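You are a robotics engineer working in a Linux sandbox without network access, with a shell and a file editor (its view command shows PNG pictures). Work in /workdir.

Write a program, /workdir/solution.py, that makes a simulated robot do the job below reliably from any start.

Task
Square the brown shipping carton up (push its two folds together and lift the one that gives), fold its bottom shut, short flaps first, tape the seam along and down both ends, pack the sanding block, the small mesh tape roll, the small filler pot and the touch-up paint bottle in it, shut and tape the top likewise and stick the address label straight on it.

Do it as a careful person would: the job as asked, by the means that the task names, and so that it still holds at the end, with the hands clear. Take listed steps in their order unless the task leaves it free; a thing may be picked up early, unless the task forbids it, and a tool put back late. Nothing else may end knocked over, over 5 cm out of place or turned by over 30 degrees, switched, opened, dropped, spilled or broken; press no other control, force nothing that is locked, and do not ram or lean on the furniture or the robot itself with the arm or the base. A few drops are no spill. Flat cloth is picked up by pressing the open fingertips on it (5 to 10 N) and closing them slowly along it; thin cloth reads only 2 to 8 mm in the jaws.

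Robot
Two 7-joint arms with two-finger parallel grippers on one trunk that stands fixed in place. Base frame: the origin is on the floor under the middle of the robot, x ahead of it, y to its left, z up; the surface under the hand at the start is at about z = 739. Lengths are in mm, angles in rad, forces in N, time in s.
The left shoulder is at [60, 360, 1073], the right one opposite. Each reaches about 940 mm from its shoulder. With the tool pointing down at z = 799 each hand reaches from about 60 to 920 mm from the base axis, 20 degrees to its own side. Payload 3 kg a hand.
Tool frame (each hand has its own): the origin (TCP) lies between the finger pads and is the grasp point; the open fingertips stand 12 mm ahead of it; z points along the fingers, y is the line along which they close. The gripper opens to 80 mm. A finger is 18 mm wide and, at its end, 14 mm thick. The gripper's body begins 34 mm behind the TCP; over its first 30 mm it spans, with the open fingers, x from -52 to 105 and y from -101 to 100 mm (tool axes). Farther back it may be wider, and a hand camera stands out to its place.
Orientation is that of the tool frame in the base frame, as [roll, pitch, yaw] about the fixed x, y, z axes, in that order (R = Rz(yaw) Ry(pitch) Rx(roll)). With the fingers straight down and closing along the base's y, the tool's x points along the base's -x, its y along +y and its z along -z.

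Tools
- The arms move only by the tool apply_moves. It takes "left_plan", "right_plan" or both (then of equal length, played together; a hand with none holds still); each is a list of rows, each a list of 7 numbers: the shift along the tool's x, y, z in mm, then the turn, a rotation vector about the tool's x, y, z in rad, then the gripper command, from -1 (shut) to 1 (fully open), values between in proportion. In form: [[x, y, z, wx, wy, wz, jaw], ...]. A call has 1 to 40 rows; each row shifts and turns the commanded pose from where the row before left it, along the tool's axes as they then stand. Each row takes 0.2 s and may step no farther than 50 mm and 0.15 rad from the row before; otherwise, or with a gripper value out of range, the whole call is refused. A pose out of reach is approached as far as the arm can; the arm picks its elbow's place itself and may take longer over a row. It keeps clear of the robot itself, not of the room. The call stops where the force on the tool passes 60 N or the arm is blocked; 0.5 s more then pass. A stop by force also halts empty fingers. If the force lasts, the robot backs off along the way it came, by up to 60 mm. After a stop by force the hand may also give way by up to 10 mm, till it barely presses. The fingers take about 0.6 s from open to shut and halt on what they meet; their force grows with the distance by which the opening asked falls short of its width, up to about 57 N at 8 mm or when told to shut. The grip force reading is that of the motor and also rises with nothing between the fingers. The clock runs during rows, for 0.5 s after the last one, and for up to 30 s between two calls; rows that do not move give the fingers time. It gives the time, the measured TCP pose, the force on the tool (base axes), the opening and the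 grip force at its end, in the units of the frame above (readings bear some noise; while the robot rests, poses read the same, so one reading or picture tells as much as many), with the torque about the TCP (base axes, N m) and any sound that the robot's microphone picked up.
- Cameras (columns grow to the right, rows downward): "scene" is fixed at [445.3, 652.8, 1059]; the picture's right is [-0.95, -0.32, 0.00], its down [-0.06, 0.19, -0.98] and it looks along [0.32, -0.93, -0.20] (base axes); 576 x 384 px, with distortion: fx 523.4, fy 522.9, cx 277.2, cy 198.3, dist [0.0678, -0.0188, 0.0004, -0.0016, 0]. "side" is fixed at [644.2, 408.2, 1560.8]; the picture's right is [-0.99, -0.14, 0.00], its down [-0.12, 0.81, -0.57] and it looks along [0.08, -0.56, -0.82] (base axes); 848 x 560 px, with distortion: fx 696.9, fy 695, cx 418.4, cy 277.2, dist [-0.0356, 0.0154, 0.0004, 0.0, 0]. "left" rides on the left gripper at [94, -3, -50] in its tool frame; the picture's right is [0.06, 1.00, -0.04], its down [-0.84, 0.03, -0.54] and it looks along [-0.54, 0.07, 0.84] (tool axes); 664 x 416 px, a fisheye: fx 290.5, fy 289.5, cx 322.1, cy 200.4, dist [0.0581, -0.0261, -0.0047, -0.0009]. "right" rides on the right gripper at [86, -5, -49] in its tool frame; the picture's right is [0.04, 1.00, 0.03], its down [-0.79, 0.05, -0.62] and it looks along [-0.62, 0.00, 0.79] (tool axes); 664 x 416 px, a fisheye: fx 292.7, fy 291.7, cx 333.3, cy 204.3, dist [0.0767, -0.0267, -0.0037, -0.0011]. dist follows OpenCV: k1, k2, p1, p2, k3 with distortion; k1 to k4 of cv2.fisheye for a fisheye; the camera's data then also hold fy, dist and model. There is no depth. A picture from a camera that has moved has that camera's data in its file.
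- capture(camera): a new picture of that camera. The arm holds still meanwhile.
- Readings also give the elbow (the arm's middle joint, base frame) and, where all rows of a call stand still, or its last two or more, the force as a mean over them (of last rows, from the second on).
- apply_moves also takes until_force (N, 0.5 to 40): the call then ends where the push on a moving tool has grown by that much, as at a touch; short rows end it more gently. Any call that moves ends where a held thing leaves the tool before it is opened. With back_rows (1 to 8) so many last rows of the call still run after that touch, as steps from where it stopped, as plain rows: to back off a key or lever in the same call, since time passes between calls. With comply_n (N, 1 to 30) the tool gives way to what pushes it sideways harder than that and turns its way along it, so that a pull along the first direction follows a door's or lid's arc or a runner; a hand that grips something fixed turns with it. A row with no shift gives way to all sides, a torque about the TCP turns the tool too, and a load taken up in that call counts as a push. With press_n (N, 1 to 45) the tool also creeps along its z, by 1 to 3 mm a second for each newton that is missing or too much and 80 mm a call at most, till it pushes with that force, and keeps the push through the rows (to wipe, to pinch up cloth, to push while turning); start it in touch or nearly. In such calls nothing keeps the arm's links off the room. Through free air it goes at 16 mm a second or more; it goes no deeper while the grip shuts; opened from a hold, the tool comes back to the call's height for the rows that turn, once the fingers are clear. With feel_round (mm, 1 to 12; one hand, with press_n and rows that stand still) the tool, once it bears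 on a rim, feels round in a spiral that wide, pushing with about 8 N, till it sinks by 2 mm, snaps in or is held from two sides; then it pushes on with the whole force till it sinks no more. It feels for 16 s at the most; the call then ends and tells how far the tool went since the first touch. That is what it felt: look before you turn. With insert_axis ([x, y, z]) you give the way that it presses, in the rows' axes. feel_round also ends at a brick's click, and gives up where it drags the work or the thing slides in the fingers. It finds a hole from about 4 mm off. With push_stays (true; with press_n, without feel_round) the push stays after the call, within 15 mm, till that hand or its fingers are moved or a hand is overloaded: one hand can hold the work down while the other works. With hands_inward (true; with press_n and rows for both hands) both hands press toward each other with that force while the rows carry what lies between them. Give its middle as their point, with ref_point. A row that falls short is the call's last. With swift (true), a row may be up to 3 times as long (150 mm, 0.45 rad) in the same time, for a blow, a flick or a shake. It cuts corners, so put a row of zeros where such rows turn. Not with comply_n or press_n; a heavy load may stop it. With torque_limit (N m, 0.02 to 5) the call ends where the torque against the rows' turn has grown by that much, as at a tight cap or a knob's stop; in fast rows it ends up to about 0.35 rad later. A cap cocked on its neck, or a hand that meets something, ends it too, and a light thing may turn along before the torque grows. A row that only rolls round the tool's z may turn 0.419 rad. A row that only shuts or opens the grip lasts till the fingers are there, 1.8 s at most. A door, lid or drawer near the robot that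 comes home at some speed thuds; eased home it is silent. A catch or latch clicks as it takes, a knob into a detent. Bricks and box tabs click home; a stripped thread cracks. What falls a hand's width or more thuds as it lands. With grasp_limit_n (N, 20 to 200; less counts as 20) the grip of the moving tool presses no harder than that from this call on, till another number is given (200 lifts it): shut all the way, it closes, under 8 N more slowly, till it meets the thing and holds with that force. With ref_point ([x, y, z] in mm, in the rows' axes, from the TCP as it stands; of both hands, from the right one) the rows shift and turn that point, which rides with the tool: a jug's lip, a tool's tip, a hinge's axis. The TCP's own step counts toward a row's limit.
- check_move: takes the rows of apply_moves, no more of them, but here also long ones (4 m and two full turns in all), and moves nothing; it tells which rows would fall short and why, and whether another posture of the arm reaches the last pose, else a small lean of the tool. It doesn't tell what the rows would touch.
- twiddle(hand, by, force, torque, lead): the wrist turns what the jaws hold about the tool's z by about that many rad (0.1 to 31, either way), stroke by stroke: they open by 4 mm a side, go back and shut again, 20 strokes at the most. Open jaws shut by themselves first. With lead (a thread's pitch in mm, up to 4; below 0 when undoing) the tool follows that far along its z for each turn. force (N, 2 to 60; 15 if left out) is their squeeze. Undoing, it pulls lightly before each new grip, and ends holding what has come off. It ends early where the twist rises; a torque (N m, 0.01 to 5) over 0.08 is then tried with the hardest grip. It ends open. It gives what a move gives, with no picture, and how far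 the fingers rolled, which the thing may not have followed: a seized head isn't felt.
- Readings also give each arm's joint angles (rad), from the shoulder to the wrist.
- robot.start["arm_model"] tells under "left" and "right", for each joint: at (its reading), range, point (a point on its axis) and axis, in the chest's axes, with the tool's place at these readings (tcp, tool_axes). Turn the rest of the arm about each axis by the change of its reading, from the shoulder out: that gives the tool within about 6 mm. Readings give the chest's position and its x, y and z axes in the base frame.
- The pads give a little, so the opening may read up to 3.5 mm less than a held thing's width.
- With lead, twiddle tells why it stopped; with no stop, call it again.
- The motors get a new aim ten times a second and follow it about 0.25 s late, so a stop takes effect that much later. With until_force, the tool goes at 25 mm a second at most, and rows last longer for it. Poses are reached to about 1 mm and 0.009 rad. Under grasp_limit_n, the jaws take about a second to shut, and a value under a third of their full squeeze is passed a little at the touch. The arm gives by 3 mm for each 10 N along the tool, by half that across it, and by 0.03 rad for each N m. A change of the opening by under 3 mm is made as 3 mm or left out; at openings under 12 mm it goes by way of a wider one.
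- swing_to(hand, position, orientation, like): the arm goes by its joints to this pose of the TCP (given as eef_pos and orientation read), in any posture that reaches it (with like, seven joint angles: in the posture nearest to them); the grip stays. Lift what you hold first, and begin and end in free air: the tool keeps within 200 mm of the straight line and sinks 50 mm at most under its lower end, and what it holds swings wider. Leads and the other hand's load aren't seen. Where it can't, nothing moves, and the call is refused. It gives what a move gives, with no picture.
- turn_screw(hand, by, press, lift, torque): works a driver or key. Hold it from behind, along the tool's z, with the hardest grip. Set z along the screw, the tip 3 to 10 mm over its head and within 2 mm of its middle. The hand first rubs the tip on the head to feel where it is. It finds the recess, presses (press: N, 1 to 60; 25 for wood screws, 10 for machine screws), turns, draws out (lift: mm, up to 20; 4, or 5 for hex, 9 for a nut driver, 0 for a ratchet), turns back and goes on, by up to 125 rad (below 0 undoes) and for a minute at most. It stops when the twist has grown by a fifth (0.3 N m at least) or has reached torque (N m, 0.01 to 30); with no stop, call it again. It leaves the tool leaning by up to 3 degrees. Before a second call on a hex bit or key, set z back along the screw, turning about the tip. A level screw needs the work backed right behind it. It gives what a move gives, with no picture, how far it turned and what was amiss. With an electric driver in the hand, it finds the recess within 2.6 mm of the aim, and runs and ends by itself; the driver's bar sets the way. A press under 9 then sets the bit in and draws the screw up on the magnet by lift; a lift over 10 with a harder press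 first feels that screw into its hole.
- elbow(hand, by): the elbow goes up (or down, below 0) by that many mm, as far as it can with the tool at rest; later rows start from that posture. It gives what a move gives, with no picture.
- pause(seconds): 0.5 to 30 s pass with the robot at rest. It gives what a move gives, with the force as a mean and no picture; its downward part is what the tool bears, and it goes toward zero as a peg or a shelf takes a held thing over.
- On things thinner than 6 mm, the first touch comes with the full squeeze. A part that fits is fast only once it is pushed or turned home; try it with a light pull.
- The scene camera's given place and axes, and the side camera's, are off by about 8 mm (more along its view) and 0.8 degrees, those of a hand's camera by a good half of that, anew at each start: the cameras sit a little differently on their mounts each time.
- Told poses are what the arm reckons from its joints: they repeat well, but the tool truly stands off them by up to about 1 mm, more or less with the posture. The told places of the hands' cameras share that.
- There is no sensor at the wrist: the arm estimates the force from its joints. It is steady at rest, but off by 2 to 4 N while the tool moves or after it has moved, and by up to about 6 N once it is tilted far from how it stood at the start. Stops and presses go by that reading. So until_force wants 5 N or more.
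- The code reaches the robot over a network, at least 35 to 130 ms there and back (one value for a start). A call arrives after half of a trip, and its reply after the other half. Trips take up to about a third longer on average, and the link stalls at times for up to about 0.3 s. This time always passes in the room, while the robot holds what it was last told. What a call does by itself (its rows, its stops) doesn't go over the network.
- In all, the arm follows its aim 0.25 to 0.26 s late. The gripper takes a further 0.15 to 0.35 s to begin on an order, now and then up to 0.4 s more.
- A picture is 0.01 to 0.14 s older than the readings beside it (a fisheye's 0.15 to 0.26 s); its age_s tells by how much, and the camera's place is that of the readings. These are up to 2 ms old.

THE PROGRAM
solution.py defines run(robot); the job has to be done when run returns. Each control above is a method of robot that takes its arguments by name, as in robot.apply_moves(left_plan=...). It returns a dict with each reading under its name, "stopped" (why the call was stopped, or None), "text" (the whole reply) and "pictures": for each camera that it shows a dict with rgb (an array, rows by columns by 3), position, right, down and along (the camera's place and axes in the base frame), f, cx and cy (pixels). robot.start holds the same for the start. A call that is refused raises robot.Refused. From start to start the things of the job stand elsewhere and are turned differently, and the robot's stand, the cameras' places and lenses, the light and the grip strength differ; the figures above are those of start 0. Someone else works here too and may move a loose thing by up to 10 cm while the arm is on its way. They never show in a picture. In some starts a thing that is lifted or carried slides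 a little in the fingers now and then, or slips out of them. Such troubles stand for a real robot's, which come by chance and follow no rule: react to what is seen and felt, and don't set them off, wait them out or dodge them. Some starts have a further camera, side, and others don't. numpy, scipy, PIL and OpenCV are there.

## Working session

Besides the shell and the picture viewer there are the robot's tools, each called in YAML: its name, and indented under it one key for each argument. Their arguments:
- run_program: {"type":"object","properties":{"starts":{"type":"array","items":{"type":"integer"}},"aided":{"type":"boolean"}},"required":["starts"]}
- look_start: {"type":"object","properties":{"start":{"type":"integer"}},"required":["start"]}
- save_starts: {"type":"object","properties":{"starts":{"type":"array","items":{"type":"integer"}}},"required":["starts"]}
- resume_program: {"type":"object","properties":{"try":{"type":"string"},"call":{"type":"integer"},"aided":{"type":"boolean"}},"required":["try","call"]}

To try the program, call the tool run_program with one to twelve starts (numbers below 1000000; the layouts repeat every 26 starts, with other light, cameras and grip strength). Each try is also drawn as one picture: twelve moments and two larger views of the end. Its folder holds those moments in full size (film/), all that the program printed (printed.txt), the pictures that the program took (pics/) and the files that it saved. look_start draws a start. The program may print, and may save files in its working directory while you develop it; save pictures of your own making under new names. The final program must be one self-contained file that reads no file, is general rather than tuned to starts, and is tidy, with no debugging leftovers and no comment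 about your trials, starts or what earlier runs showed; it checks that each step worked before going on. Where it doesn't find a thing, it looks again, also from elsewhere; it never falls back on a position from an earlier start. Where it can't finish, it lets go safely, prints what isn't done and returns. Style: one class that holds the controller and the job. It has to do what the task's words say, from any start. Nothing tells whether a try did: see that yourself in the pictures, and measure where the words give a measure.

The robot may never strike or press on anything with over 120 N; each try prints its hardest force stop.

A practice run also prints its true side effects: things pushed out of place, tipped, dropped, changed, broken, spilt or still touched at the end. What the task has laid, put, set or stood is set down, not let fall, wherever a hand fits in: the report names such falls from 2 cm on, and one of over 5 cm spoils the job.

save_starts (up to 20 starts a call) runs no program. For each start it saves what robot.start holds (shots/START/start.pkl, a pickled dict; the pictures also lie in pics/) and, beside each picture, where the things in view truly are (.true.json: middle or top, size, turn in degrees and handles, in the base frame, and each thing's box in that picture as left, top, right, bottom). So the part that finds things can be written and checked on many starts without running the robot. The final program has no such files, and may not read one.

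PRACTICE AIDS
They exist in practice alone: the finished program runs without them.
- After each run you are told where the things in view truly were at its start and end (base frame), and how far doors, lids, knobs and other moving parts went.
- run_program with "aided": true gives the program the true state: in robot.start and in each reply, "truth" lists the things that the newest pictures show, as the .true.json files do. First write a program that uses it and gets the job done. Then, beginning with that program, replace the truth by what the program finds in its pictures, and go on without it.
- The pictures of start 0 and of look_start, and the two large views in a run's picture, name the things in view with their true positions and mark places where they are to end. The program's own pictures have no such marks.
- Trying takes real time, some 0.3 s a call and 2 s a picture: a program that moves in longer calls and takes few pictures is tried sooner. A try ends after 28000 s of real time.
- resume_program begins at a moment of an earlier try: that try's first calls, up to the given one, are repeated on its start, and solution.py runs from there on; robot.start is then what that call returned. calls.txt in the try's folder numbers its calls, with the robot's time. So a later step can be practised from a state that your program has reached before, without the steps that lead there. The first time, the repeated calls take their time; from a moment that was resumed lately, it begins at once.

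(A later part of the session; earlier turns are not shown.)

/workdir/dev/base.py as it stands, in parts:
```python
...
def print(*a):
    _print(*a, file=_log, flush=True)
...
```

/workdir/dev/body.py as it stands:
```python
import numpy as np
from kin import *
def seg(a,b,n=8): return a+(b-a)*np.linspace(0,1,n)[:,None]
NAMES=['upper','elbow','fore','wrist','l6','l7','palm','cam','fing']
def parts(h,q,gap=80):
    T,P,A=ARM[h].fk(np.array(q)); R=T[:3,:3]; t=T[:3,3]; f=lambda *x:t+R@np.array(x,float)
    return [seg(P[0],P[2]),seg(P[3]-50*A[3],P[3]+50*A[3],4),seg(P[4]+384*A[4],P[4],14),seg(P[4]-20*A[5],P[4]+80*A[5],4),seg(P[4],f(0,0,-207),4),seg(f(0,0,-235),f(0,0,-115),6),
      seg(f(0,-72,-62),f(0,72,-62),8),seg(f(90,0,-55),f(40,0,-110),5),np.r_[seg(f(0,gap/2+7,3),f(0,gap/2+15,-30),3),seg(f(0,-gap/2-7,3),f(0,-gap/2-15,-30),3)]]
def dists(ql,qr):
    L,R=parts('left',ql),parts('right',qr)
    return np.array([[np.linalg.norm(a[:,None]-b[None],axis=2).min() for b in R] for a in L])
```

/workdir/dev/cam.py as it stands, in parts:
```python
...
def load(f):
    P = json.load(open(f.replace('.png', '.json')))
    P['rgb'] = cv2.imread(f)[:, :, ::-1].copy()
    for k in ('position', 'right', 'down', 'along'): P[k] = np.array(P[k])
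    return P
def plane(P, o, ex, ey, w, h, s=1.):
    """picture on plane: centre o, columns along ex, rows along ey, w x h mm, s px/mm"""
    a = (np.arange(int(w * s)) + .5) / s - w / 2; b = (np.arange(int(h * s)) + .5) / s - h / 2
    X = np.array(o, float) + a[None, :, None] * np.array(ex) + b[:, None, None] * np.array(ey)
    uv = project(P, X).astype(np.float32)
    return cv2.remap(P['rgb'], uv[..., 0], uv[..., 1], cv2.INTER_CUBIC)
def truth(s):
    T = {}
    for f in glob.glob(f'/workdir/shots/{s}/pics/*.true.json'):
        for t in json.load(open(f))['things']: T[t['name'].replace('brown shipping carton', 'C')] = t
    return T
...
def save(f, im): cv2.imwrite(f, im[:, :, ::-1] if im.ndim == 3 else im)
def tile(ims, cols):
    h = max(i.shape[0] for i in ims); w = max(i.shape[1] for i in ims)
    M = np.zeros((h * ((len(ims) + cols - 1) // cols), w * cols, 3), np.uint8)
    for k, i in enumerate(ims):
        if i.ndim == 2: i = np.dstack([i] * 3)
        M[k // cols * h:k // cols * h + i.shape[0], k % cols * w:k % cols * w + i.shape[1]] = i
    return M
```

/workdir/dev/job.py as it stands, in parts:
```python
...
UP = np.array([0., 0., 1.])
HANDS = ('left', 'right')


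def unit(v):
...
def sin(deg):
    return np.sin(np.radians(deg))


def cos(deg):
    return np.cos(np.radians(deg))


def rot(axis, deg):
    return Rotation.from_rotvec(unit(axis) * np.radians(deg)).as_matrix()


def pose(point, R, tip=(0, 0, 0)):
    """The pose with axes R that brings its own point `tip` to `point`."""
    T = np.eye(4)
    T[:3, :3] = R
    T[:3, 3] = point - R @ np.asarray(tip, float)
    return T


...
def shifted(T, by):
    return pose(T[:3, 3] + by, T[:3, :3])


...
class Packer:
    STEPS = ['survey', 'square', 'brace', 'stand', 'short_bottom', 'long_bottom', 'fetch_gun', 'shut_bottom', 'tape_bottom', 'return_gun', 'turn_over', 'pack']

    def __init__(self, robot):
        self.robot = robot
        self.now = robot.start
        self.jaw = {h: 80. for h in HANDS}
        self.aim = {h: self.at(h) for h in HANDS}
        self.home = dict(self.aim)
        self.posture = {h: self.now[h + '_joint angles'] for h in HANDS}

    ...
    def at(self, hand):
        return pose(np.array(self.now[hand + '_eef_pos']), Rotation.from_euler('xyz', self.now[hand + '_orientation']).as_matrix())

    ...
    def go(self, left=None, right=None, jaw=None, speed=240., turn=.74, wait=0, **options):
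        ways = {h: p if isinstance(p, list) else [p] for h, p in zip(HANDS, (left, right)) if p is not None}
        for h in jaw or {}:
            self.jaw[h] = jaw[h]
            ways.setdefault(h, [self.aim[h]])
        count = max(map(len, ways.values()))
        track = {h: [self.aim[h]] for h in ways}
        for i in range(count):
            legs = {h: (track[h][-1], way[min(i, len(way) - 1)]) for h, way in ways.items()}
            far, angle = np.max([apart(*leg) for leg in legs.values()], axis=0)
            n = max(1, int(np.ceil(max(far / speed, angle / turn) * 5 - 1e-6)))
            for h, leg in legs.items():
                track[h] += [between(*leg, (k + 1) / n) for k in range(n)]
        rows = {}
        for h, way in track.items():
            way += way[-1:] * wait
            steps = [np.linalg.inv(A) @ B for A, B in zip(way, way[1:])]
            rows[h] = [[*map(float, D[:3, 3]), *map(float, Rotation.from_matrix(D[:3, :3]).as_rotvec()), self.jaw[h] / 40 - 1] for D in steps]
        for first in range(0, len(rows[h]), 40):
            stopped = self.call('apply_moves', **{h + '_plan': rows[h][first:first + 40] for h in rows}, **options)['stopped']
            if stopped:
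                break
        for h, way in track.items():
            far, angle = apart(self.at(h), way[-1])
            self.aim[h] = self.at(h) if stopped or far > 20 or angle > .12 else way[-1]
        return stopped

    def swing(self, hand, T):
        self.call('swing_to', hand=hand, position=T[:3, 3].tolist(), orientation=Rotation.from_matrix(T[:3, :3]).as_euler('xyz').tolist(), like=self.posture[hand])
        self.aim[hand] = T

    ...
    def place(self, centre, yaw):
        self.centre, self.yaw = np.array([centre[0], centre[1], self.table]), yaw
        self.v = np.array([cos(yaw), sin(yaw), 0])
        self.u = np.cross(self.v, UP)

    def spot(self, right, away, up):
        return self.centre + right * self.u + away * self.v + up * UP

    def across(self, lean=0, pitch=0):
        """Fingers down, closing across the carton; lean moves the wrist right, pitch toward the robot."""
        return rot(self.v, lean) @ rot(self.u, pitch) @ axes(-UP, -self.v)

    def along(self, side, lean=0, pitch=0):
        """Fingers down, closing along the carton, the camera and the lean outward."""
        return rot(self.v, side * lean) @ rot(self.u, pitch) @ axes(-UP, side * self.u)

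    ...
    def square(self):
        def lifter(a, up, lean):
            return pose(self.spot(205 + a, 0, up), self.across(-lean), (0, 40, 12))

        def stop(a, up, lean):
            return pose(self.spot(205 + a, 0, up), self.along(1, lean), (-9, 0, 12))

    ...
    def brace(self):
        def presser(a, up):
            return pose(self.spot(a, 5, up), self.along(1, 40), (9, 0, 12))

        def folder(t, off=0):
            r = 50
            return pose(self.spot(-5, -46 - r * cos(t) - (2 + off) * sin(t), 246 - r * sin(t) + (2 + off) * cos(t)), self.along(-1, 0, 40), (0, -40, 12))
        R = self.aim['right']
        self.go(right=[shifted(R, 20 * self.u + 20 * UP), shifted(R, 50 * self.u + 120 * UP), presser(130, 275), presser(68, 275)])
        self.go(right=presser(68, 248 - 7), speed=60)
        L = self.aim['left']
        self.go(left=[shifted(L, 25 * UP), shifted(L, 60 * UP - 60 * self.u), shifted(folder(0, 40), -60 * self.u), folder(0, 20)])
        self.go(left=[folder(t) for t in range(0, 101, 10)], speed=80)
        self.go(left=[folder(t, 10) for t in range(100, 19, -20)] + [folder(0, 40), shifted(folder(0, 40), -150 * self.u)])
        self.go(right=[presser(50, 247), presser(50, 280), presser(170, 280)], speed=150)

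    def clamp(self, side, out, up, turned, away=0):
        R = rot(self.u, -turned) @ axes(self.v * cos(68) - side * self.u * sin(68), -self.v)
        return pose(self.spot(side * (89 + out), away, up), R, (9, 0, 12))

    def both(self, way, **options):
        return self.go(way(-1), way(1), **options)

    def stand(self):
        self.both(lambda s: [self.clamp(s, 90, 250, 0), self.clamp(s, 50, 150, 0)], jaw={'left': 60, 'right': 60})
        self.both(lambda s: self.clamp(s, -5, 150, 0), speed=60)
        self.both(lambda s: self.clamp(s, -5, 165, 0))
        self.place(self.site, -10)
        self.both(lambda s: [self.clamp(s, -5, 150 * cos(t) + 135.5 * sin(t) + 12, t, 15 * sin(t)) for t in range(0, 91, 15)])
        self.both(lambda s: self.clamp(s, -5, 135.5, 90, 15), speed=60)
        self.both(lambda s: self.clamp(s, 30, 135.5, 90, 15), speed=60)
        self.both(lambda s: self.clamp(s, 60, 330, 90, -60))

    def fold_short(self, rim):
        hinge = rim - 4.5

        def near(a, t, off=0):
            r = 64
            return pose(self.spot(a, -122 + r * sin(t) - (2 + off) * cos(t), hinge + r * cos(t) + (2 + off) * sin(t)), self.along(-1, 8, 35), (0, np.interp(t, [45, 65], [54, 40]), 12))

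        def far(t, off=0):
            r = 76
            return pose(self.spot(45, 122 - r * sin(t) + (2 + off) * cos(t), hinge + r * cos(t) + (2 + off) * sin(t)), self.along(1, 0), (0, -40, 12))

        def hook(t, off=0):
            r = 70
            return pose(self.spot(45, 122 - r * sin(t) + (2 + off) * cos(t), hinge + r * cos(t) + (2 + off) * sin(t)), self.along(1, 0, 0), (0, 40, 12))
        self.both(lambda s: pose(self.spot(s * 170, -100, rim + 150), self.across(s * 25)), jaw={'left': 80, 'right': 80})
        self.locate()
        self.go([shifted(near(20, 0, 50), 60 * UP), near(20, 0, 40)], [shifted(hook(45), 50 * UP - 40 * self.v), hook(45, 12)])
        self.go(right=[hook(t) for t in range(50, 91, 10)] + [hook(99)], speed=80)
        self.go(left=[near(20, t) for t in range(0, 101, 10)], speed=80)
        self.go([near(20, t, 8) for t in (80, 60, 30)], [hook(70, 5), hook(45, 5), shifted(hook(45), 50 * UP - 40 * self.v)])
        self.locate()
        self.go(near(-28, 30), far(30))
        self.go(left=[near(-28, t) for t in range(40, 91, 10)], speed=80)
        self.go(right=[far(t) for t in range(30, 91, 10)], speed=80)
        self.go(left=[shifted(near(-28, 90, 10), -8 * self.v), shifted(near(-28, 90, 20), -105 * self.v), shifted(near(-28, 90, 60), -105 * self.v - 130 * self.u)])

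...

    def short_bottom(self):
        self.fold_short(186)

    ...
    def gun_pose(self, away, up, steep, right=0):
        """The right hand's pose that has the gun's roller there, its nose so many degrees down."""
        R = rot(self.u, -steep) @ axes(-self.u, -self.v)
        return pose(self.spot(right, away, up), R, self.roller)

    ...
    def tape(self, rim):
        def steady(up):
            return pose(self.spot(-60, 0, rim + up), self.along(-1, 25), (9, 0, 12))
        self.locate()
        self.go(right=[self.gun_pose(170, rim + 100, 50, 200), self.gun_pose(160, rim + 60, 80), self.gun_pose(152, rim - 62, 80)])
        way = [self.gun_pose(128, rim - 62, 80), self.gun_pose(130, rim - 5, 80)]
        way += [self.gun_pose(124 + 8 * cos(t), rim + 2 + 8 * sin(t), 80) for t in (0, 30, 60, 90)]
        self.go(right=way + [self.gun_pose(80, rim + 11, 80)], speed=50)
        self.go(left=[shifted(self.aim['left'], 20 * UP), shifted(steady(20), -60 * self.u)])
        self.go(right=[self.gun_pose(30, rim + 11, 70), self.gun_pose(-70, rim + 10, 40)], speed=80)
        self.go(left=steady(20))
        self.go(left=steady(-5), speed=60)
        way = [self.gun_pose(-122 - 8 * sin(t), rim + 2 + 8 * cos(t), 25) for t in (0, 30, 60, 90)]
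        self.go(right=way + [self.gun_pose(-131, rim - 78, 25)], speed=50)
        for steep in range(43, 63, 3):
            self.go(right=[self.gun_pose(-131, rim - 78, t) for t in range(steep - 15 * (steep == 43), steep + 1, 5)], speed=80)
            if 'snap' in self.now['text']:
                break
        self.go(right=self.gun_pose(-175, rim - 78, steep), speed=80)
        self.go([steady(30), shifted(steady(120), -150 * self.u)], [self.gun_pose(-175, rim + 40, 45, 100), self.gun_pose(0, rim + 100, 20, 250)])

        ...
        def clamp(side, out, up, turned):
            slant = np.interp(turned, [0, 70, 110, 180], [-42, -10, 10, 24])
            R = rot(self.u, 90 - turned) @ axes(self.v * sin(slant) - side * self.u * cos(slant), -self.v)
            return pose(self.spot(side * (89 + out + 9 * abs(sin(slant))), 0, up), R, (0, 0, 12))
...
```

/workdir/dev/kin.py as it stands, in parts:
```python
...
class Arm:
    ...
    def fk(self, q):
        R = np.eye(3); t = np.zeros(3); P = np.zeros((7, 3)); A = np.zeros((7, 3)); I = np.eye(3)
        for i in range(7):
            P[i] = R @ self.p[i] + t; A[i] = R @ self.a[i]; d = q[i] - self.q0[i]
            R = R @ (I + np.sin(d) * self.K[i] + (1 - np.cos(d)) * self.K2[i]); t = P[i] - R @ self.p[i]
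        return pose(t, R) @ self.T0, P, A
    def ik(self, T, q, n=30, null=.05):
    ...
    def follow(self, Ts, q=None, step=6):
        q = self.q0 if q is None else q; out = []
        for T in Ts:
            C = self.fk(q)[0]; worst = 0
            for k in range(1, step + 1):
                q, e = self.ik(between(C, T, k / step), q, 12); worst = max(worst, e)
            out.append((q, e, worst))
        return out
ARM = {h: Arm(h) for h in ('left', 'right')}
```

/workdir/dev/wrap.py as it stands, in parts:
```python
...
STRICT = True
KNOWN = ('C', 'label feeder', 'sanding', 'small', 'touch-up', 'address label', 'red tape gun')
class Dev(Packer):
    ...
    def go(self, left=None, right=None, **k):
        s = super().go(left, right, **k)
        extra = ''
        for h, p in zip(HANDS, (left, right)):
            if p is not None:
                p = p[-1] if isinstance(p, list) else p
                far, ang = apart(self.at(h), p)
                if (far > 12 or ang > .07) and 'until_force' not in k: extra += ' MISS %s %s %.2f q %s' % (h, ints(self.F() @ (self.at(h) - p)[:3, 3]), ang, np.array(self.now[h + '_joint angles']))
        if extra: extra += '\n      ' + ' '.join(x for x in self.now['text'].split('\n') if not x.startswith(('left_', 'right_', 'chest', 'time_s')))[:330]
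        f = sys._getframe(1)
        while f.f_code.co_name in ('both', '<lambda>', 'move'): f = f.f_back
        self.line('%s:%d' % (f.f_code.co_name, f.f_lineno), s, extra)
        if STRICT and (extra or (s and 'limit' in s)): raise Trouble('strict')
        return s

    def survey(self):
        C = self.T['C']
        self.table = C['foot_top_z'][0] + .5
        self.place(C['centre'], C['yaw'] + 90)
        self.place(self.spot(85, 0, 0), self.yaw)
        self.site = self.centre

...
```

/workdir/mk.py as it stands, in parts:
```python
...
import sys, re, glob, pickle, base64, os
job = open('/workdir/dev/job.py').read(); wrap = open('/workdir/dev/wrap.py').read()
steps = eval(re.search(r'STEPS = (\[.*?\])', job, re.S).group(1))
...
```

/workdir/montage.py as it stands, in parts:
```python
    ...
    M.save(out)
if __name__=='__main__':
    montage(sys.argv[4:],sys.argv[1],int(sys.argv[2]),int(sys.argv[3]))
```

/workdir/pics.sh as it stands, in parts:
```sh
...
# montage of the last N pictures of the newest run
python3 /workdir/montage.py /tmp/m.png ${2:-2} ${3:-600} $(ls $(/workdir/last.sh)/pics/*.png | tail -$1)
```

```bash
cd /workdir && cat > dev/dry.py <<'E'
"""dry.py FIRST LAST starts...: kinematic dry run; prints reach misses, arm clearance, joint margins"""
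import sys; sys.path.insert(0,'/workdir/dev')
import numpy as np, pickle, importlib
import kin, body, cam
import job
from job import *
RAD=np.array([60,60,48,55,50,48,34,20,10])
GUN={1:(640,-560,90),2:(760,-560,20),3:(700,-400,0),4:(680,-500,-20),5:(700,-470,20),6:(700,-500,0),7:(800,-420,-30),11:(620,-560,-50),12:(780,-340,-10)}
class Dry(Packer):
    def __init__(self,s):
        S=pickle.load(open(f'/workdir/shots/{s}/start.pkl','rb'))
        self.T=cam.truth(s); self.s=s
        self.q={h:np.array(S[h+'_joint angles']) for h in HANDS}
        self.aim={h:kin.ARM[h].fk(self.q[h])[0] for h in HANDS}; self.home=dict(self.aim); self.posture=dict(self.q)
        self.jaw={h:80 for h in HANDS}; self.now={'text':'rip snap'}; self.out={}; self.quiet=True
    def at(self,h): return self.aim[h]
    def gap(self,h): return 55
    def note(self,k,val,worse):
        f=sys._getframe(2)
        while f.f_code.co_name in ('both','<lambda>','go','call','swing','move','rest'): f=f.f_back
        key=('%s:%d'%(f.f_code.co_name,f.f_lineno),k)
        self.out[key]=worse(self.out.get(key,val),val)
    def call(self,name,**a):
        if self.quiet: return {'stopped':None}
        if name=='swing_to':
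            h=a['hand']; T=pose(np.array(a['position']),Rotation.from_euler('xyz',a['orientation']).as_matrix())
            self.q[h],e,_=kin.ARM[h].follow([T],np.array(a['like']))[0]
            if e>4: self.note(h[0]+'swing',e,max)
        if name=='apply_moves':
            plans={h:a[h+'_plan'] for h in HANDS if h+'_plan' in a}
            if not hasattr(self,'cur'): self.cur=dict(self.aim)
            for i in range(len(list(plans.values())[0])):
                for h,p in plans.items():
                    r=p[i]; self.cur[h]=self.cur[h]@pose(np.array(r[:3]),Rotation.from_rotvec(r[3:6]).as_matrix())
                    q,e=kin.ARM[h].ik(self.cur[h],self.q[h],8)
                    if e>3: q,e=kin.ARM[h].ik(self.cur[h],q,20)
                    self.q[h]=q
                    if e>4: self.note(h[0]+'MISS',e,max)
                    if q[3]<.75: self.note(h[0]+'q4',100*q[3],min)
                    if q[5]<.1: self.note(h[0]+'q6',100*q[5],min)
                D=body.dists(self.q['left'],self.q['right'],self.jaw)-RAD[:,None]-RAD[None]
                if D.min()<25: k=D.argmin(); self.note(body.NAMES[k//9]+'-'+body.NAMES[k%9],D.min(),min)
        return {'stopped':None}
    def go(self,*a,**k):
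        self.cur=dict(self.aim); self.at=lambda h:self.want.get(h,self.aim[h])
        P=dict(zip(HANDS,a)); P.update({h:k[h] for h in HANDS if h in k})
        self.want={h:(p[-1] if isinstance(p,list) else p) for h,p in P.items() if p is not None}
        return Packer.go(self,*a,**k)
    def survey(self):
        C=self.T['C']; self.table=C['foot_top_z'][0]+.5
        self.place(C['centre'],C['yaw']+90); self.place(self.spot(85,0,0),self.yaw); self.site=self.centre
    def locate(self,*a,**k): pass
    def find_gun(self):
        g=self.T.get('red tape gun') or {'centre':[*GUN[self.s][:2],self.table+29],'yaw':GUN[self.s][2]}
        return np.array(g['centre'],float),np.array([cos(g['yaw']),sin(g['yaw']),0])
def one(s):
    d=Dry(s); S=d.STEPS
    for k,n in enumerate(S[:S.index(sys.argv[2])+1]):
        if n==sys.argv[1]:
            d.quiet=False
            for h in HANDS: d.q[h]=kin.ARM[h].follow([d.aim[h]],d.q[h],10)[0][0]
        getattr(d,n)()
    by={}
    for (l,k),v in d.out.items(): by.setdefault(l,[]).append('%s %d'%(k,v))
    return '%2d '%s+'; '.join(l+' '+','.join(v) for l,v in by.items())
if __name__=='__main__':
    from multiprocessing import Pool
    print('\n'.join(Pool(2).map(one,[int(a) for a in sys.argv[3:]] or range(13))))
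E
sed -i "s/def dists(ql,qr):/def dists(ql,qr,jaw={'left':80,'right':80}):/; s/parts('left',ql),parts('right',qr)/parts('left',ql,jaw['left']),parts('right',qr,jaw['right'])/" dev/body.py
python3 - <<'E'
s=open('dev/job.py').read()
a=s.index("    def fold_short(self, rim):"); b=s.index("    def short_bottom")
s=s[:a]+'''    def ready(self, rim):
        self.both(lambda s: pose(self.spot(s * 170, -60, rim + 170), self.across(s * 20)), jaw={'left': 80, 'right': 80})

    def fold_short(self, rim, creased):
        def point(end, right, r, t, off):
            return self.spot(right, end * (122 - r * sin(t) + (2 + off) * cos(t)), rim - 4.5 + r * cos(t) + (2 + off) * sin(t))

        def near(t, off=0):
            r, edge = (77, 54) if t < 55 else (63, 40)
            return pose(point(-1, -25, r, t, off), self.along(-1, 8, 35), (0, edge, 12))

        def far(t, off=0):
            return pose(point(1, 45, 78, t, off), self.along(1, 3, np.interp(t, [30, 80], [12, 0])), (0, -40, 12))

        def pin(t, off=0):
            return pose(point(1, 45, 55, t, off), self.along(1, 3, 10), (0, 12, 12))
        self.ready(rim)
        self.locate()
        if creased:
            self.go([shifted(near(0, 50), 60 * UP - 60 * self.u), near(0, 30)], [shifted(pin(45, 15), 50 * UP), pin(45, 15)], jaw={'right': 0})
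            self.go(right=[pin(t) for t in range(50, 91, 10)] + [pin(90, -5)], speed=80)
            self.locate()
            self.go(left=[near(t) for t in range(0, 91, 10)] + [near(90, -2)], speed=80)
            self.go(right=[pin(60, 5), shifted(pin(45, 15), 25 * UP)])
            self.go(right=[shifted(far(35), 20 * UP)], jaw={'right': 80}, wait=2)
        else:
            self.go([shifted(near(0, 50), 60 * UP - 60 * self.u), near(0, 20)], [shifted(far(0, 20), 50 * UP), far(0, 20)])
            self.go([near(t) for t in range(0, 41, 10)], [far(t) for t in range(0, 41, 10)], speed=80)
            self.go(left=[near(t) for t in range(50, 91, 10)] + [near(90, -2)], speed=80)
        self.go(right=[far(t) for t in range(40, 91, 10)] + [far(90, -2)], speed=80)
        self.go(left=[shifted(near(90, 10), -8 * self.v), shifted(near(90, 20), -105 * self.v), shifted(near(90, 60), -105 * self.v - 130 * self.u)])

    def fold_long(self, rim):
        def side_flap(s, t, off=0):
            r, edge = (79, -9) if t < 60 else (61, 9)
            return pose(self.spot(s * (87 - r * sin(t) + (2 + off) * cos(t)), 0, rim + r * cos(t) + (2 + off) * sin(t)), self.along(s, 30), (edge, 0, 12))

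        def fold(s):
            return [side_flap(s, t, -3) for t in range(0, 91, 10)]
        self.locate()
        self.go(left=side_flap(-1, 0, 30))
        self.go(left=fold(-1), speed=80)
        self.go(right=[shifted(self.aim['right'], 110 * UP), shifted(side_flap(1, 0, 40), 60 * UP), side_flap(1, 0, 25)])
        self.go(right=fold(1), speed=80)
        self.both(lambda s: [side_flap(s, t, 3) for t in (80, 60, 40, 20)] + [shifted(side_flap(s, 0, 40), 80 * UP)])

'''+s[b:]
s=s.replace("self.fold_short(186)","self.fold_short(186, True)")
s=s.replace(", t, 15 * sin(t))",", t, -20 * sin(t))").replace("135.5, 90, 15)","135.5, 90, -20)")
open('dev/job.py','w').write(s)
E
time OMP_NUM_THREADS=1 python3 dev/dry.py square turn_over
```

```text
 0 square:152 lq4 69; square:154 lq4 66; square:155 lq4 50,lMISS 48; brace:166 palm-fore 15; brace:167 palm-fore 13; brace:169 lMISS 109,lq4 50,palm-fore 11; brace:170 fing-fore 9; brace:171 fing-fore 13; fold_short:213 palm-wrist 6; fold_short:220 palm-palm 17; fold_short:221 palm-palm 19; fold_long:232 fing-fore -5,palm-fore -7; fold_long:233 palm-fore -11; fold_long:234 fing-fore 12; fold_long:235 fing-fore 22; tape:275 l7-palm 19
 1 fold_short:213 palm-wrist 0; fold_short:220 palm-palm 17; fold_short:221 palm-palm 19; fold_long:232 fing-fore 0; fold_long:233 palm-fore 0; tape:271 rq4 50,rMISS 97; tape:275 l7-palm 19; tape:280 rMISS 13
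 2 stand:182 lq6 -57,lMISS 17; stand:183 lMISS 17,lq6 -57; stand:184 lMISS 17,lq6 -57; stand:186 lq6 -57,lMISS 1228,lq4 50; stand:187 lMISS 377; stand:188 lMISS 376; stand:189 lMISS 354; ready:192 lMISS 484; fold_short:210 lMISS 1084; fold_short:213 lMISS 853; fold_short:221 lMISS 837; fold_long:231 lMISS 832; fold_long:232 lMISS 781; fold_long:235 lMISS 770; shut:262 lMISS 1290; shut:263 lMISS 1403; shut:264 lMISS 1266; shut:265 lMISS 956; tape:271 rq4 51; tape:275 lMISS 957; tape:277 lMISS 857; tape:278 lMISS 865; tape:286 lMISS 865; turn_over:299 lMISS 556; turn_over:301 lMISS 625; turn_over:302 lMISS 587; turn_over:303 lMISS 572; turn_over:305 lMISS 566,lq4 50; turn_over:306 lMISS 434; turn_over:307 lMISS 433; turn_over:308 lMISS 407
 3 brace:166 palm-fore 21; brace:167 palm-fore 24; brace:170 fing-fore 11; brace:171 fing-fore 17; fold_short:213 palm-wrist 22; fold_short:220 palm-palm 17; fold_short:221 palm-palm 19,lq6 -1; fold_long:231 lq6 7; fold_long:232 fing-fore -7,palm-fore -41; fold_long:233 palm-fore -22; fold_long:234 palm-fore -8,fing-fore -21; fold_long:235 fing-fore -13; tape:275 l7-palm 19
 4 brace:170 fing-fore 18; brace:171 fing-fore 23; fold_short:213 palm-wrist 12; fold_short:220 palm-palm 17; fold_short:221 palm-palm 19; fold_long:232 fing-fore -9,palm-fore -16; fold_long:233 palm-fore -20; fold_long:234 palm-fore 18,fing-fore 0; fold_long:235 fing-fore 8; tape:275 l7-palm 19
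 5 brace:170 fing-fore 19; brace:171 fing-fore 24; fold_short:213 palm-wrist 15; fold_short:220 palm-palm 17; fold_short:221 palm-palm 19,lq6 9; fold_long:231 lq6 9; fold_long:232 fing-fore -11,palm-fore -24; fold_long:233 palm-fore -24; fold_long:234 palm-fore 8,fing-fore -10; fold_long:235 fing-fore -2; tape:275 l7-palm 19
 6 fold_short:213 palm-wrist 11; fold_short:220 palm-palm 17; fold_short:221 palm-palm 19; fold_long:232 fing-fore -9,palm-fore -15; fold_long:233 palm-fore -19; fold_long:234 palm-fore 19,fing-fore 0; fold_long:235 fing-fore 9; tape:275 l7-palm 19
 7 fold_short:213 palm-wrist 12; fold_short:220 palm-palm 17; fold_short:221 palm-palm 19,lq6 2; fold_long:232 fing-fore 4,palm-fore -29; fold_long:233 palm-fore -7; fold_long:234 palm-fore 0,fing-fore -5; fold_long:235 fing-fore 3; tape:271 rq4 64; tape:275 l7-palm 19; turn_over:305 lq4 50,lMISS 37
 8 brace:170 fing-fore 14; brace:171 fing-fore 18; fold_short:213 palm-wrist 19; fold_short:220 palm-palm 17; fold_short:221 palm-palm 19; fold_long:231 lq6 7; fold_long:232 fing-fore -16,palm-fore -20; fold_long:233 palm-fore -29; fold_long:234 palm-fore 17,fing-fore -11; fold_long:235 fing-fore -3; tape:275 l7-palm 19
 9 brace:166 palm-fore 14; brace:167 fing-fore 13; brace:170 fing-fore 1; brace:171 fing-fore 2; fold_short:213 palm-wrist 18; fold_short:220 palm-palm 17; fold_short:221 palm-palm 19; fold_long:232 fing-fore -15,palm-fore -18; fold_long:233 palm-fore -26; fold_long:234 palm-fore 21,fing-fore -8; fold_long:235 fing-fore 0; tape:275 l7-palm 19
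10 fold_short:213 palm-wrist 24; fold_short:220 palm-palm 17; fold_short:221 palm-palm 19,lq6 0; fold_long:231 lq6 5; fold_long:232 fing-fore -15,palm-fore -40; fold_long:233 palm-fore -29; fold_long:234 palm-fore -6,fing-fore -23; fold_long:235 fing-fore -16; tape:275 l7-palm 19
11 square:152 lMISS 532,lq4 50; square:154 lMISS 527,lq4 50; square:155 lMISS 630,lq4 50,rq6 8; brace:169 lMISS 789,lq4 50; stand:182 lq4 50,lMISS 536,fing-cam 22; stand:183 lMISS 458,lq4 50,fing-cam -25; stand:184 lMISS 373,lq4 50,fing-cam -18; stand:186 lMISS 136,lq4 50; fold_short:213 palm-wrist 3; fold_short:220 palm-palm 17; fold_short:221 palm-palm 19; fold_long:232 lq4 50,fing-fore 15,lMISS 79,palm-fore -9; fold_long:234 palm-fore 14; fold_long:235 lMISS 78,lq4 50,palm-fore 23; shut:262 lMISS 207,lq4 50; shut:263 lMISS 188,lq4 50; shut:264 lMISS 136,lq4 50; shut:265 lMISS 116,lq4 50; tape:275 lMISS 118,lq4 50; tape:277 lq4 51; tape:278 lq4 56; tape:286 lq4 50,lMISS 16; turn_over:305 lq4 50,lMISS 52
12 fold_short:210 lq6 6; fold_short:220 palm-palm 17; fold_short:221 palm-palm 19,lq6 -10; fold_long:232 fing-fore -14,palm-fore -53; fold_long:233 palm-fore -24; fold_long:234 palm-fore -17,fing-fore -31; fold_long:235 fing-fore -26; tape:275 l7-palm 19
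real	0m12.058s
user	0m22.589s
sys	0m0.157s
```

```bash
cd /workdir && sed -i "s/seg(P\[4\]+384\*A\[4\],P\[4\],14)/seg(P[4]+384*A[4]*np.sign(A[4]@(P[3]-P[4])),P[4],14)/" dev/body.py && cat > /tmp/k.py <<'E'
import sys; sys.path.insert(0,'/workdir/dev')
from body import *
print(ARM['right'].a[3:6])
o=pickle.load(open('/workdir/runs/031_start8/probe.pkl','rb'))
r=np.array([60,60,48,55,50,48,34,20,10])
print(sorted(int((dists(a,b)-r[:,None]-r[None]).min()) for hit,a,b in o if hit))
E
python3 /tmp/k.py; export OMP_NUM_THREADS=1; sed -i 's/if D.min()<25/if D.min()<15/' dev/dry.py; python3 dev/dry.py square stand | cut -c1-250;  python3 dev/dry.py short_bottom turn_over | cut -c1-250
```

```text
[[-0.05  1.   -0.01]
 [ 0.78  0.04 -0.62]
 [-0.05  1.    0.  ]]
[-16, -12, -11, -11, -10, -9, -8, -7, -7, -6, -5, -5, -4, -3, -3, -3, -3, -1, -1, 0, 0, 0, 0, 0, 0, 0, 1, 2, 4, 4, 5, 8, 8, 13, 14, 17, 23, 28, 28, 30]
 0 square:152 lq4 69; square:154 lq4 66; square:155 lq4 50,lMISS 48; brace:169 lMISS 109,lq4 50
 1 
 2 stand:182 lq6 -57,lMISS 17; stand:183 lMISS 17,lq6 -57; stand:184 lMISS 17,lq6 -57; stand:186 lq6 -57,lMISS 1228,lq4 50; stand:187 lMISS 377; stand:188 lMISS 376; stand:189 lMISS 354
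 3 
 4 
 5 
 6 
 7 
 8 
 9 
10 
11 square:152 lMISS 532,lq4 50; square:154 lMISS 527,lq4 50; square:155 lMISS 630,lq4 50,rq6 8; brace:169 lMISS 789,lq4 50; stand:182 lq4 50,lMISS 536; stand:183 lMISS 458,lq4 50,fing-cam -25; stand:184 lMISS 373,lq4 50,fing-cam -18; stand:186 lMISS 
12 
 0 fold_short:213 palm-wrist -2
 1 fold_short:213 palm-wrist -2; tape:271 rq4 50,rMISS 97; tape:280 rMISS 13
 2 fold_short:213 palm-wrist -2; fold_long:232 lq4 50,lMISS 126; fold_long:235 lMISS 123,lq4 50; shut:262 lMISS 206,lq4 50; shut:263 lMISS 203,lq4 50; shut:264 lMISS 189,lq4 50; shut:265 lMISS 177,lq4 50; tape:271 rq4 50; tape:275 lMISS 178,lq4 50; t
 3 fold_short:213 palm-wrist 7; fold_short:221 lq6 -1; fold_long:231 lq6 8
 4 fold_short:213 palm-wrist 0
 5 fold_short:213 palm-wrist 2; fold_short:221 lq6 8; fold_long:231 lq6 8
 6 fold_short:213 palm-wrist 0
 7 fold_short:213 palm-wrist 4; fold_short:221 lq6 1; tape:271 rq4 64; turn_over:305 lq4 50,lMISS 37
 8 fold_short:213 palm-wrist 2; fold_long:231 lq6 6
 9 fold_short:213 palm-wrist 0
10 fold_short:213 palm-wrist 9; fold_short:221 lq6 0; fold_long:231 lq6 5
11 fold_short:213 palm-wrist -2; fold_long:232 lq4 50,lMISS 79; fold_long:235 lMISS 78,lq4 50; shut:262 lMISS 207,lq4 50; shut:263 lMISS 188,lq4 50; shut:264 lMISS 136,lq4 50; shut:265 lMISS 116,lq4 50; tape:275 lMISS 118,lq4 50; tape:277 lq4 51; tap
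12 fold_short:210 lq6 6; fold_short:213 palm-wrist 14; fold_short:221 lq6 -11
```

```bash
cd /workdir && python3 - <<'E'
import sys,os; sys.path.insert(0,'/workdir/dev')
from cam import *
ims=[]
for s in (0,1,2,4,7,11):
    T=truth(s); z=T['C']['foot_top_z'][0]
    M=None
    for c in ('scene','left','right','side'):
        f=glob.glob(f'/workdir/shots/{s}/pics/*{c}.png')
        if not f: continue
        im=plane(load(f[0]),(730,-200,z),(0,-1,0),(-1,0,0),1100,640,.45)
        M=im if M is None else np.where(im.sum(2,keepdims=True)>20,im,M)
    M=np.ascontiguousarray(M); px=lambda x,y:(int((350-y)*.45),int((1050-x)*.45))
    cv2.circle(M,px(60,360),int(775*.45),(0,255,255)); cv2.putText(M,str(s),(5,20),0,.7,(255,255,0),2)
    ims.append(M)
save('/tmp/m.png',tile(ims,3))
E
```

```text
(no output)
```

View /tmp/m.png

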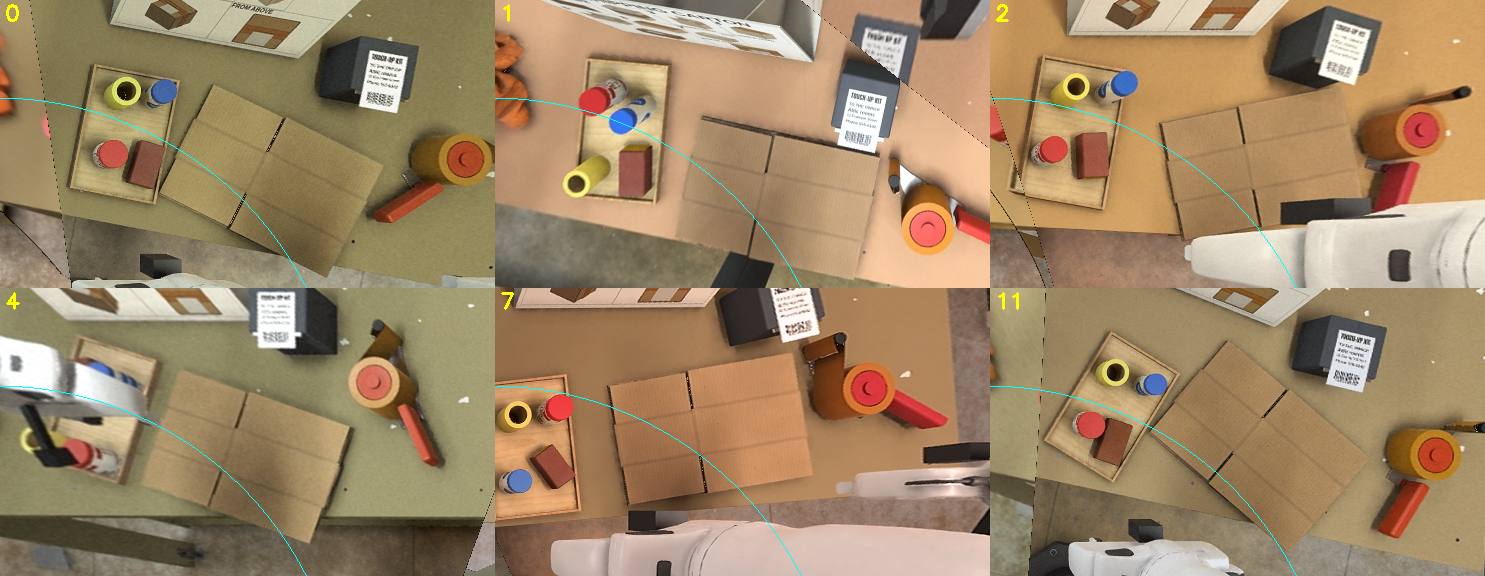

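```bash
cd /workdir && python3 - <<'E'
s=open('dev/job.py').read()
s=s.replace("'brace', 'stand',","'brace', 'steer', 'stand',")
s=s.replace("pose(self.spot(205 + a, 0, up), self.across(-lean), (0, 40, 12))","pose(self.spot(205 + a, -35, up), self.across(-lean, 20), (8, 40, 12))")
s=s.replace("pose(self.spot(205 + a, 0, up), self.along(1, lean), (-9, 0, 12))","pose(self.spot(205 + a, -12, up), self.along(1, lean), (-9, 0, 12))")
s=s.replace("shifted(L, 60 * UP - 60 * self.u), shifted(folder(0, 40), -60 * self.u)","shifted(L, 50 * UP - 60 * self.v), shifted(folder(0, 40), -60 * self.u)")
a=s.index("    def stand(self):"); b=s.index("    def ready")
s=s[:a]+'''    def choose_site(self, edge, inward):
        """A place inside the blank's own outline that both arms reach well."""
        turn = abs(self.yaw - WORK_YAW)
        room = 190 - 89 * cos(turn) - 124 * sin(turn)
        spots = np.array([self.spot(a, b, 0) for a in np.linspace(-room, room, 41) for b in range(-150, 1, 5)])
        stretch = np.linalg.norm(spots[:, :2] - SHOULDER, axis=1)
        cost = (5 * np.maximum(95 - (spots - edge) @ inward, 0) + 2 * np.maximum(stretch - 765, 0)
                + .5 * np.maximum(640 - spots[:, 0], 0) + .1 * np.linalg.norm(spots - self.centre, axis=1))
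        self.site = spots[cost.argmin()]

    def steer(self):
        def pinch(up):
            return pose(self.spot(87, -108, 234 + up), self.across())
        self.go(right=[pinch(70), pinch(0)], jaw={'right': 80})
        self.go(jaw={'right': 0}, wait=3)
        self.place(self.site, WORK_YAW)
        self.go(right=pinch(0), speed=80, turn=.4)
        self.go(jaw={'right': 60}, wait=2)
        self.go(right=pinch(70))

    def stand(self):
        self.both(lambda s: [self.clamp(s, 120, 330, 60), self.clamp(s, 90, 250, 0), self.clamp(s, 40, 175, 0)], jaw={'left': 60, 'right': 60})
        self.both(lambda s: self.clamp(s, -5, 175, 0), speed=60)
        self.both(lambda s: [self.clamp(s, -5, 175 * cos(t) + 135.5 * sin(t) + 12, t, 45 * sin(t)) for t in range(0, 91, 15)])
        self.both(lambda s: self.clamp(s, -5, 135.5, 90, 45), speed=60)
        self.both(lambda s: self.clamp(s, 30, 135.5, 90, 45), speed=60)
        self.both(lambda s: self.clamp(s, 60, 330, 90, -60))

'''+s[b:]
s=s.replace("HANDS = ('left', 'right')","HANDS = ('left', 'right')\nSHOULDER = np.array([60., 360.])\nWORK_YAW = -10")
s=s.replace("self.gun_pose(170, rim + 100, 50, 200)","self.gun_pose(120, rim + 100, 45, 150)")
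s=s.replace("rim + 2 + 8 * cos(t), 25)","rim + 2 + 8 * cos(t), 33)").replace("rim - 78, 25)","rim - 78, 33)").replace("steep - 15 * (steep","steep - 5 * (steep")
s=s.replace("self.gun_pose(-70, rim + 10, 40)","self.gun_pose(-70, rim + 10, 42)")
s=s.replace("pose(point(-1, -25, r, t, off), self.along(-1, 8, 35), (0, edge, 12))","pose(point(-1, -30, r, t, off), rot(UP, -15) @ self.along(-1, 5, 35), (0, edge, 12))")
open('dev/job.py','w').write(s)
E2="""EDGE = {0: (515, -8), 1: (490, -9), 2: (535, -3), 3: (550, -5), 4: (540, 0), 5: (540, -5), 6: (520, -5), 7: (580, 5), 8: (505, -5), 9: (510, -8), 10: (540, -3), 11: (548, -5), 12: (545, 0)}\n"""
line="x, a = EDGE[%s]; self.choose_site(np.array([x, -150, 0]), np.array([cos(a), sin(a), 0]))"
s=open('dev/dry.py').read()
s=s.replace("class Dry",E2+"class Dry").replace("; self.site=self.centre","\n        "+line%'self.s').replace("return '%2d '%s+","return '%2d %s '%(s,d.site[:2].round())+")
open('dev/dry.py','w').write(s)
E
python3 - <<'E'
import sys,os; sys.path.insert(0,'/workdir/dev')
from cam import *
import dry
ims=[]
for s in range(13):
    T=truth(s); z=T['C']['foot_top_z'][0]
    im=np.ascontiguousarray(plane(load(glob.glob(f'/workdir/shots/{s}/pics/*right.png')[0]),(560,-200,z),(0,-1,0),(-1,0,0),700,240,.5))
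    px=lambda x,y:(int((150-y)*.5),int((680-x)*.5)); x,a=dry.EDGE[s]; t=np.tan(np.radians(a))
    cv2.line(im,px(x-300*t,150),px(x+400*t,-550),(0,255,255)); cv2.putText(im,str(s),(5,20),0,.7,(255,255,0),2)
    ims.append(im)
save('/tmp/m.png',tile(ims,4))
E
export OMP_NUM_THREADS=1; python3 dev/dry.py square turn_over | cut -c1-250
```

```text
 0 [ 630. -146.] stand:204 lq6 -57,lMISS 281; stand:205 lMISS 40,lq6 -57,rq6 4; stand:206 lMISS 391,lq6 -57,rq6 3,lq4 50; stand:207 lMISS 399,lq4 50,lq6 -57; stand:208 lMISS 417,lq4 50,lq6 -57; stand:209 lMISS 464,lq4 60,lq6 -57; ready:212 lMISS 656,
 1 [ 607. -175.] steer:199 l7-wrist -24; steer:200 l7-wrist -24; steer:201 l6-wrist -27,l7-wrist -21; stand:204 l6-wrist 12,lMISS 210,lq6 -57; stand:205 lMISS 63,lq6 -53; stand:206 lMISS 368,lq6 -57,lq4 50; stand:207 lMISS 365,lq4 50,lq6 -57; stand:2
 2 [ 631. -212.] steer:199 l6-wrist -10; steer:200 l6-wrist -10; steer:201 l7-wrist -29; stand:204 l7-wrist -9; fold_short:233 palm-wrist 4; fold_short:241 lq6 1; fold_long:251 lq6 6; tape:306 rMISS 10
 3 [685. -79.] stand:204 lq6 -57,lMISS 587; stand:205 lMISS 586; stand:206 lMISS 577; stand:207 lMISS 307; stand:208 lMISS 314; stand:209 lMISS 269; ready:212 lMISS 524; fold_short:230 lMISS 898; fold_short:233 lMISS 874,palm-wrist 12; fold_short:240
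 4 [ 643. -133.] stand:204 lq6 -57,lMISS 327; stand:205 lMISS 70,lq6 -57; stand:206 lMISS 375,lq6 -57,lq4 50; stand:207 lMISS 366,lq4 50,lq6 -57; stand:208 lMISS 406,lq4 50,lq6 -57; stand:209 lMISS 478,lq4 60,lq6 -57; ready:212 lMISS 683,lq6 -57,lq4 
 5 [ 647. -131.] stand:204 lq6 -57,lMISS 338; stand:205 lMISS 81,lq6 -57; stand:206 lMISS 369,lq6 -57,lq4 50; stand:207 lMISS 374,lq4 50,lq6 -57; stand:208 lMISS 416,lq4 50,lq6 -57; stand:209 lMISS 481,lq4 60,lq6 -57; ready:212 lMISS 686,lq6 -57,lq4 
 6 [ 640. -133.] stand:204 lq6 -57,lMISS 316; stand:205 lMISS 61,lq6 -57; stand:206 lMISS 366,lq6 -57,lq4 51; stand:207 lMISS 354,lq4 72,lq6 -57; stand:208 lMISS 395,lq4 70,lq6 -57; stand:209 lMISS 477,lq4 60,lq6 -57; ready:212 lMISS 676,lq6 -57,lq4 
 7 [679. -88.] fold_short:230 lq6 1; fold_short:233 lq6 5; fold_short:241 lq6 -15,lMISS 7
 8 [ 642. -135.] stand:204 lq6 -57,lMISS 321; stand:205 lMISS 67,lq6 -57; stand:206 lMISS 379,lq6 -57,lq4 50; stand:207 lMISS 364,lq4 50,lq6 -57; stand:208 lMISS 399,lq4 50,lq6 -57; stand:209 lMISS 476,lq4 60,lq6 -57; ready:212 lMISS 679,lq6 -57,lq4 
 9 [ 640. -136.] stand:204 lq6 -57,lMISS 314; stand:205 lMISS 69,lq6 -57,rq6 4; stand:206 lMISS 384,lq6 -57,rq6 4,lq4 50; stand:207 lMISS 368,lq4 52,lq6 -57; stand:208 lMISS 397,lq4 50,lq6 -57; stand:209 lMISS 473,lq4 60,lq6 -57; ready:212 lMISS 669,
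10 [676. -91.] square:154 lq6 7; square:156 lq6 7; stand:204 lq6 -57,lMISS 463,lq4 60; stand:205 lMISS 176,lq6 -57; stand:206 lMISS 378,lq6 -57,lq4 52; stand:207 lMISS 376,lq4 73,lq6 -57; stand:208 lMISS 417,lq4 71,lq6 -57; stand:209 lMISS 537,lq4 60
11 [ 643. -141.] square:154 lq4 64; square:156 lq4 68; square:157 lq4 73,rq6 5; brace:168 rq6 7; stand:204 lq6 -19,lMISS 543; stand:205 lMISS 543,lq6 5; stand:206 lMISS 534,lq6 6; stand:207 lMISS 267; stand:208 lMISS 272; stand:209 lMISS 227; ready:2
12 [690. -30.] square:154 lq6 -2; square:156 lq6 -2; square:157 lq6 8; fold_short:230 lq6 -5; fold_short:233 lq6 -8; fold_short:241 lq6 -31; fold_long:251 lq6 -57,lMISS 635,lq4 60; fold_long:252 lMISS 632,lq4 58,lq6 -57; fold_long:255 lMISS 709,lq4 5
```

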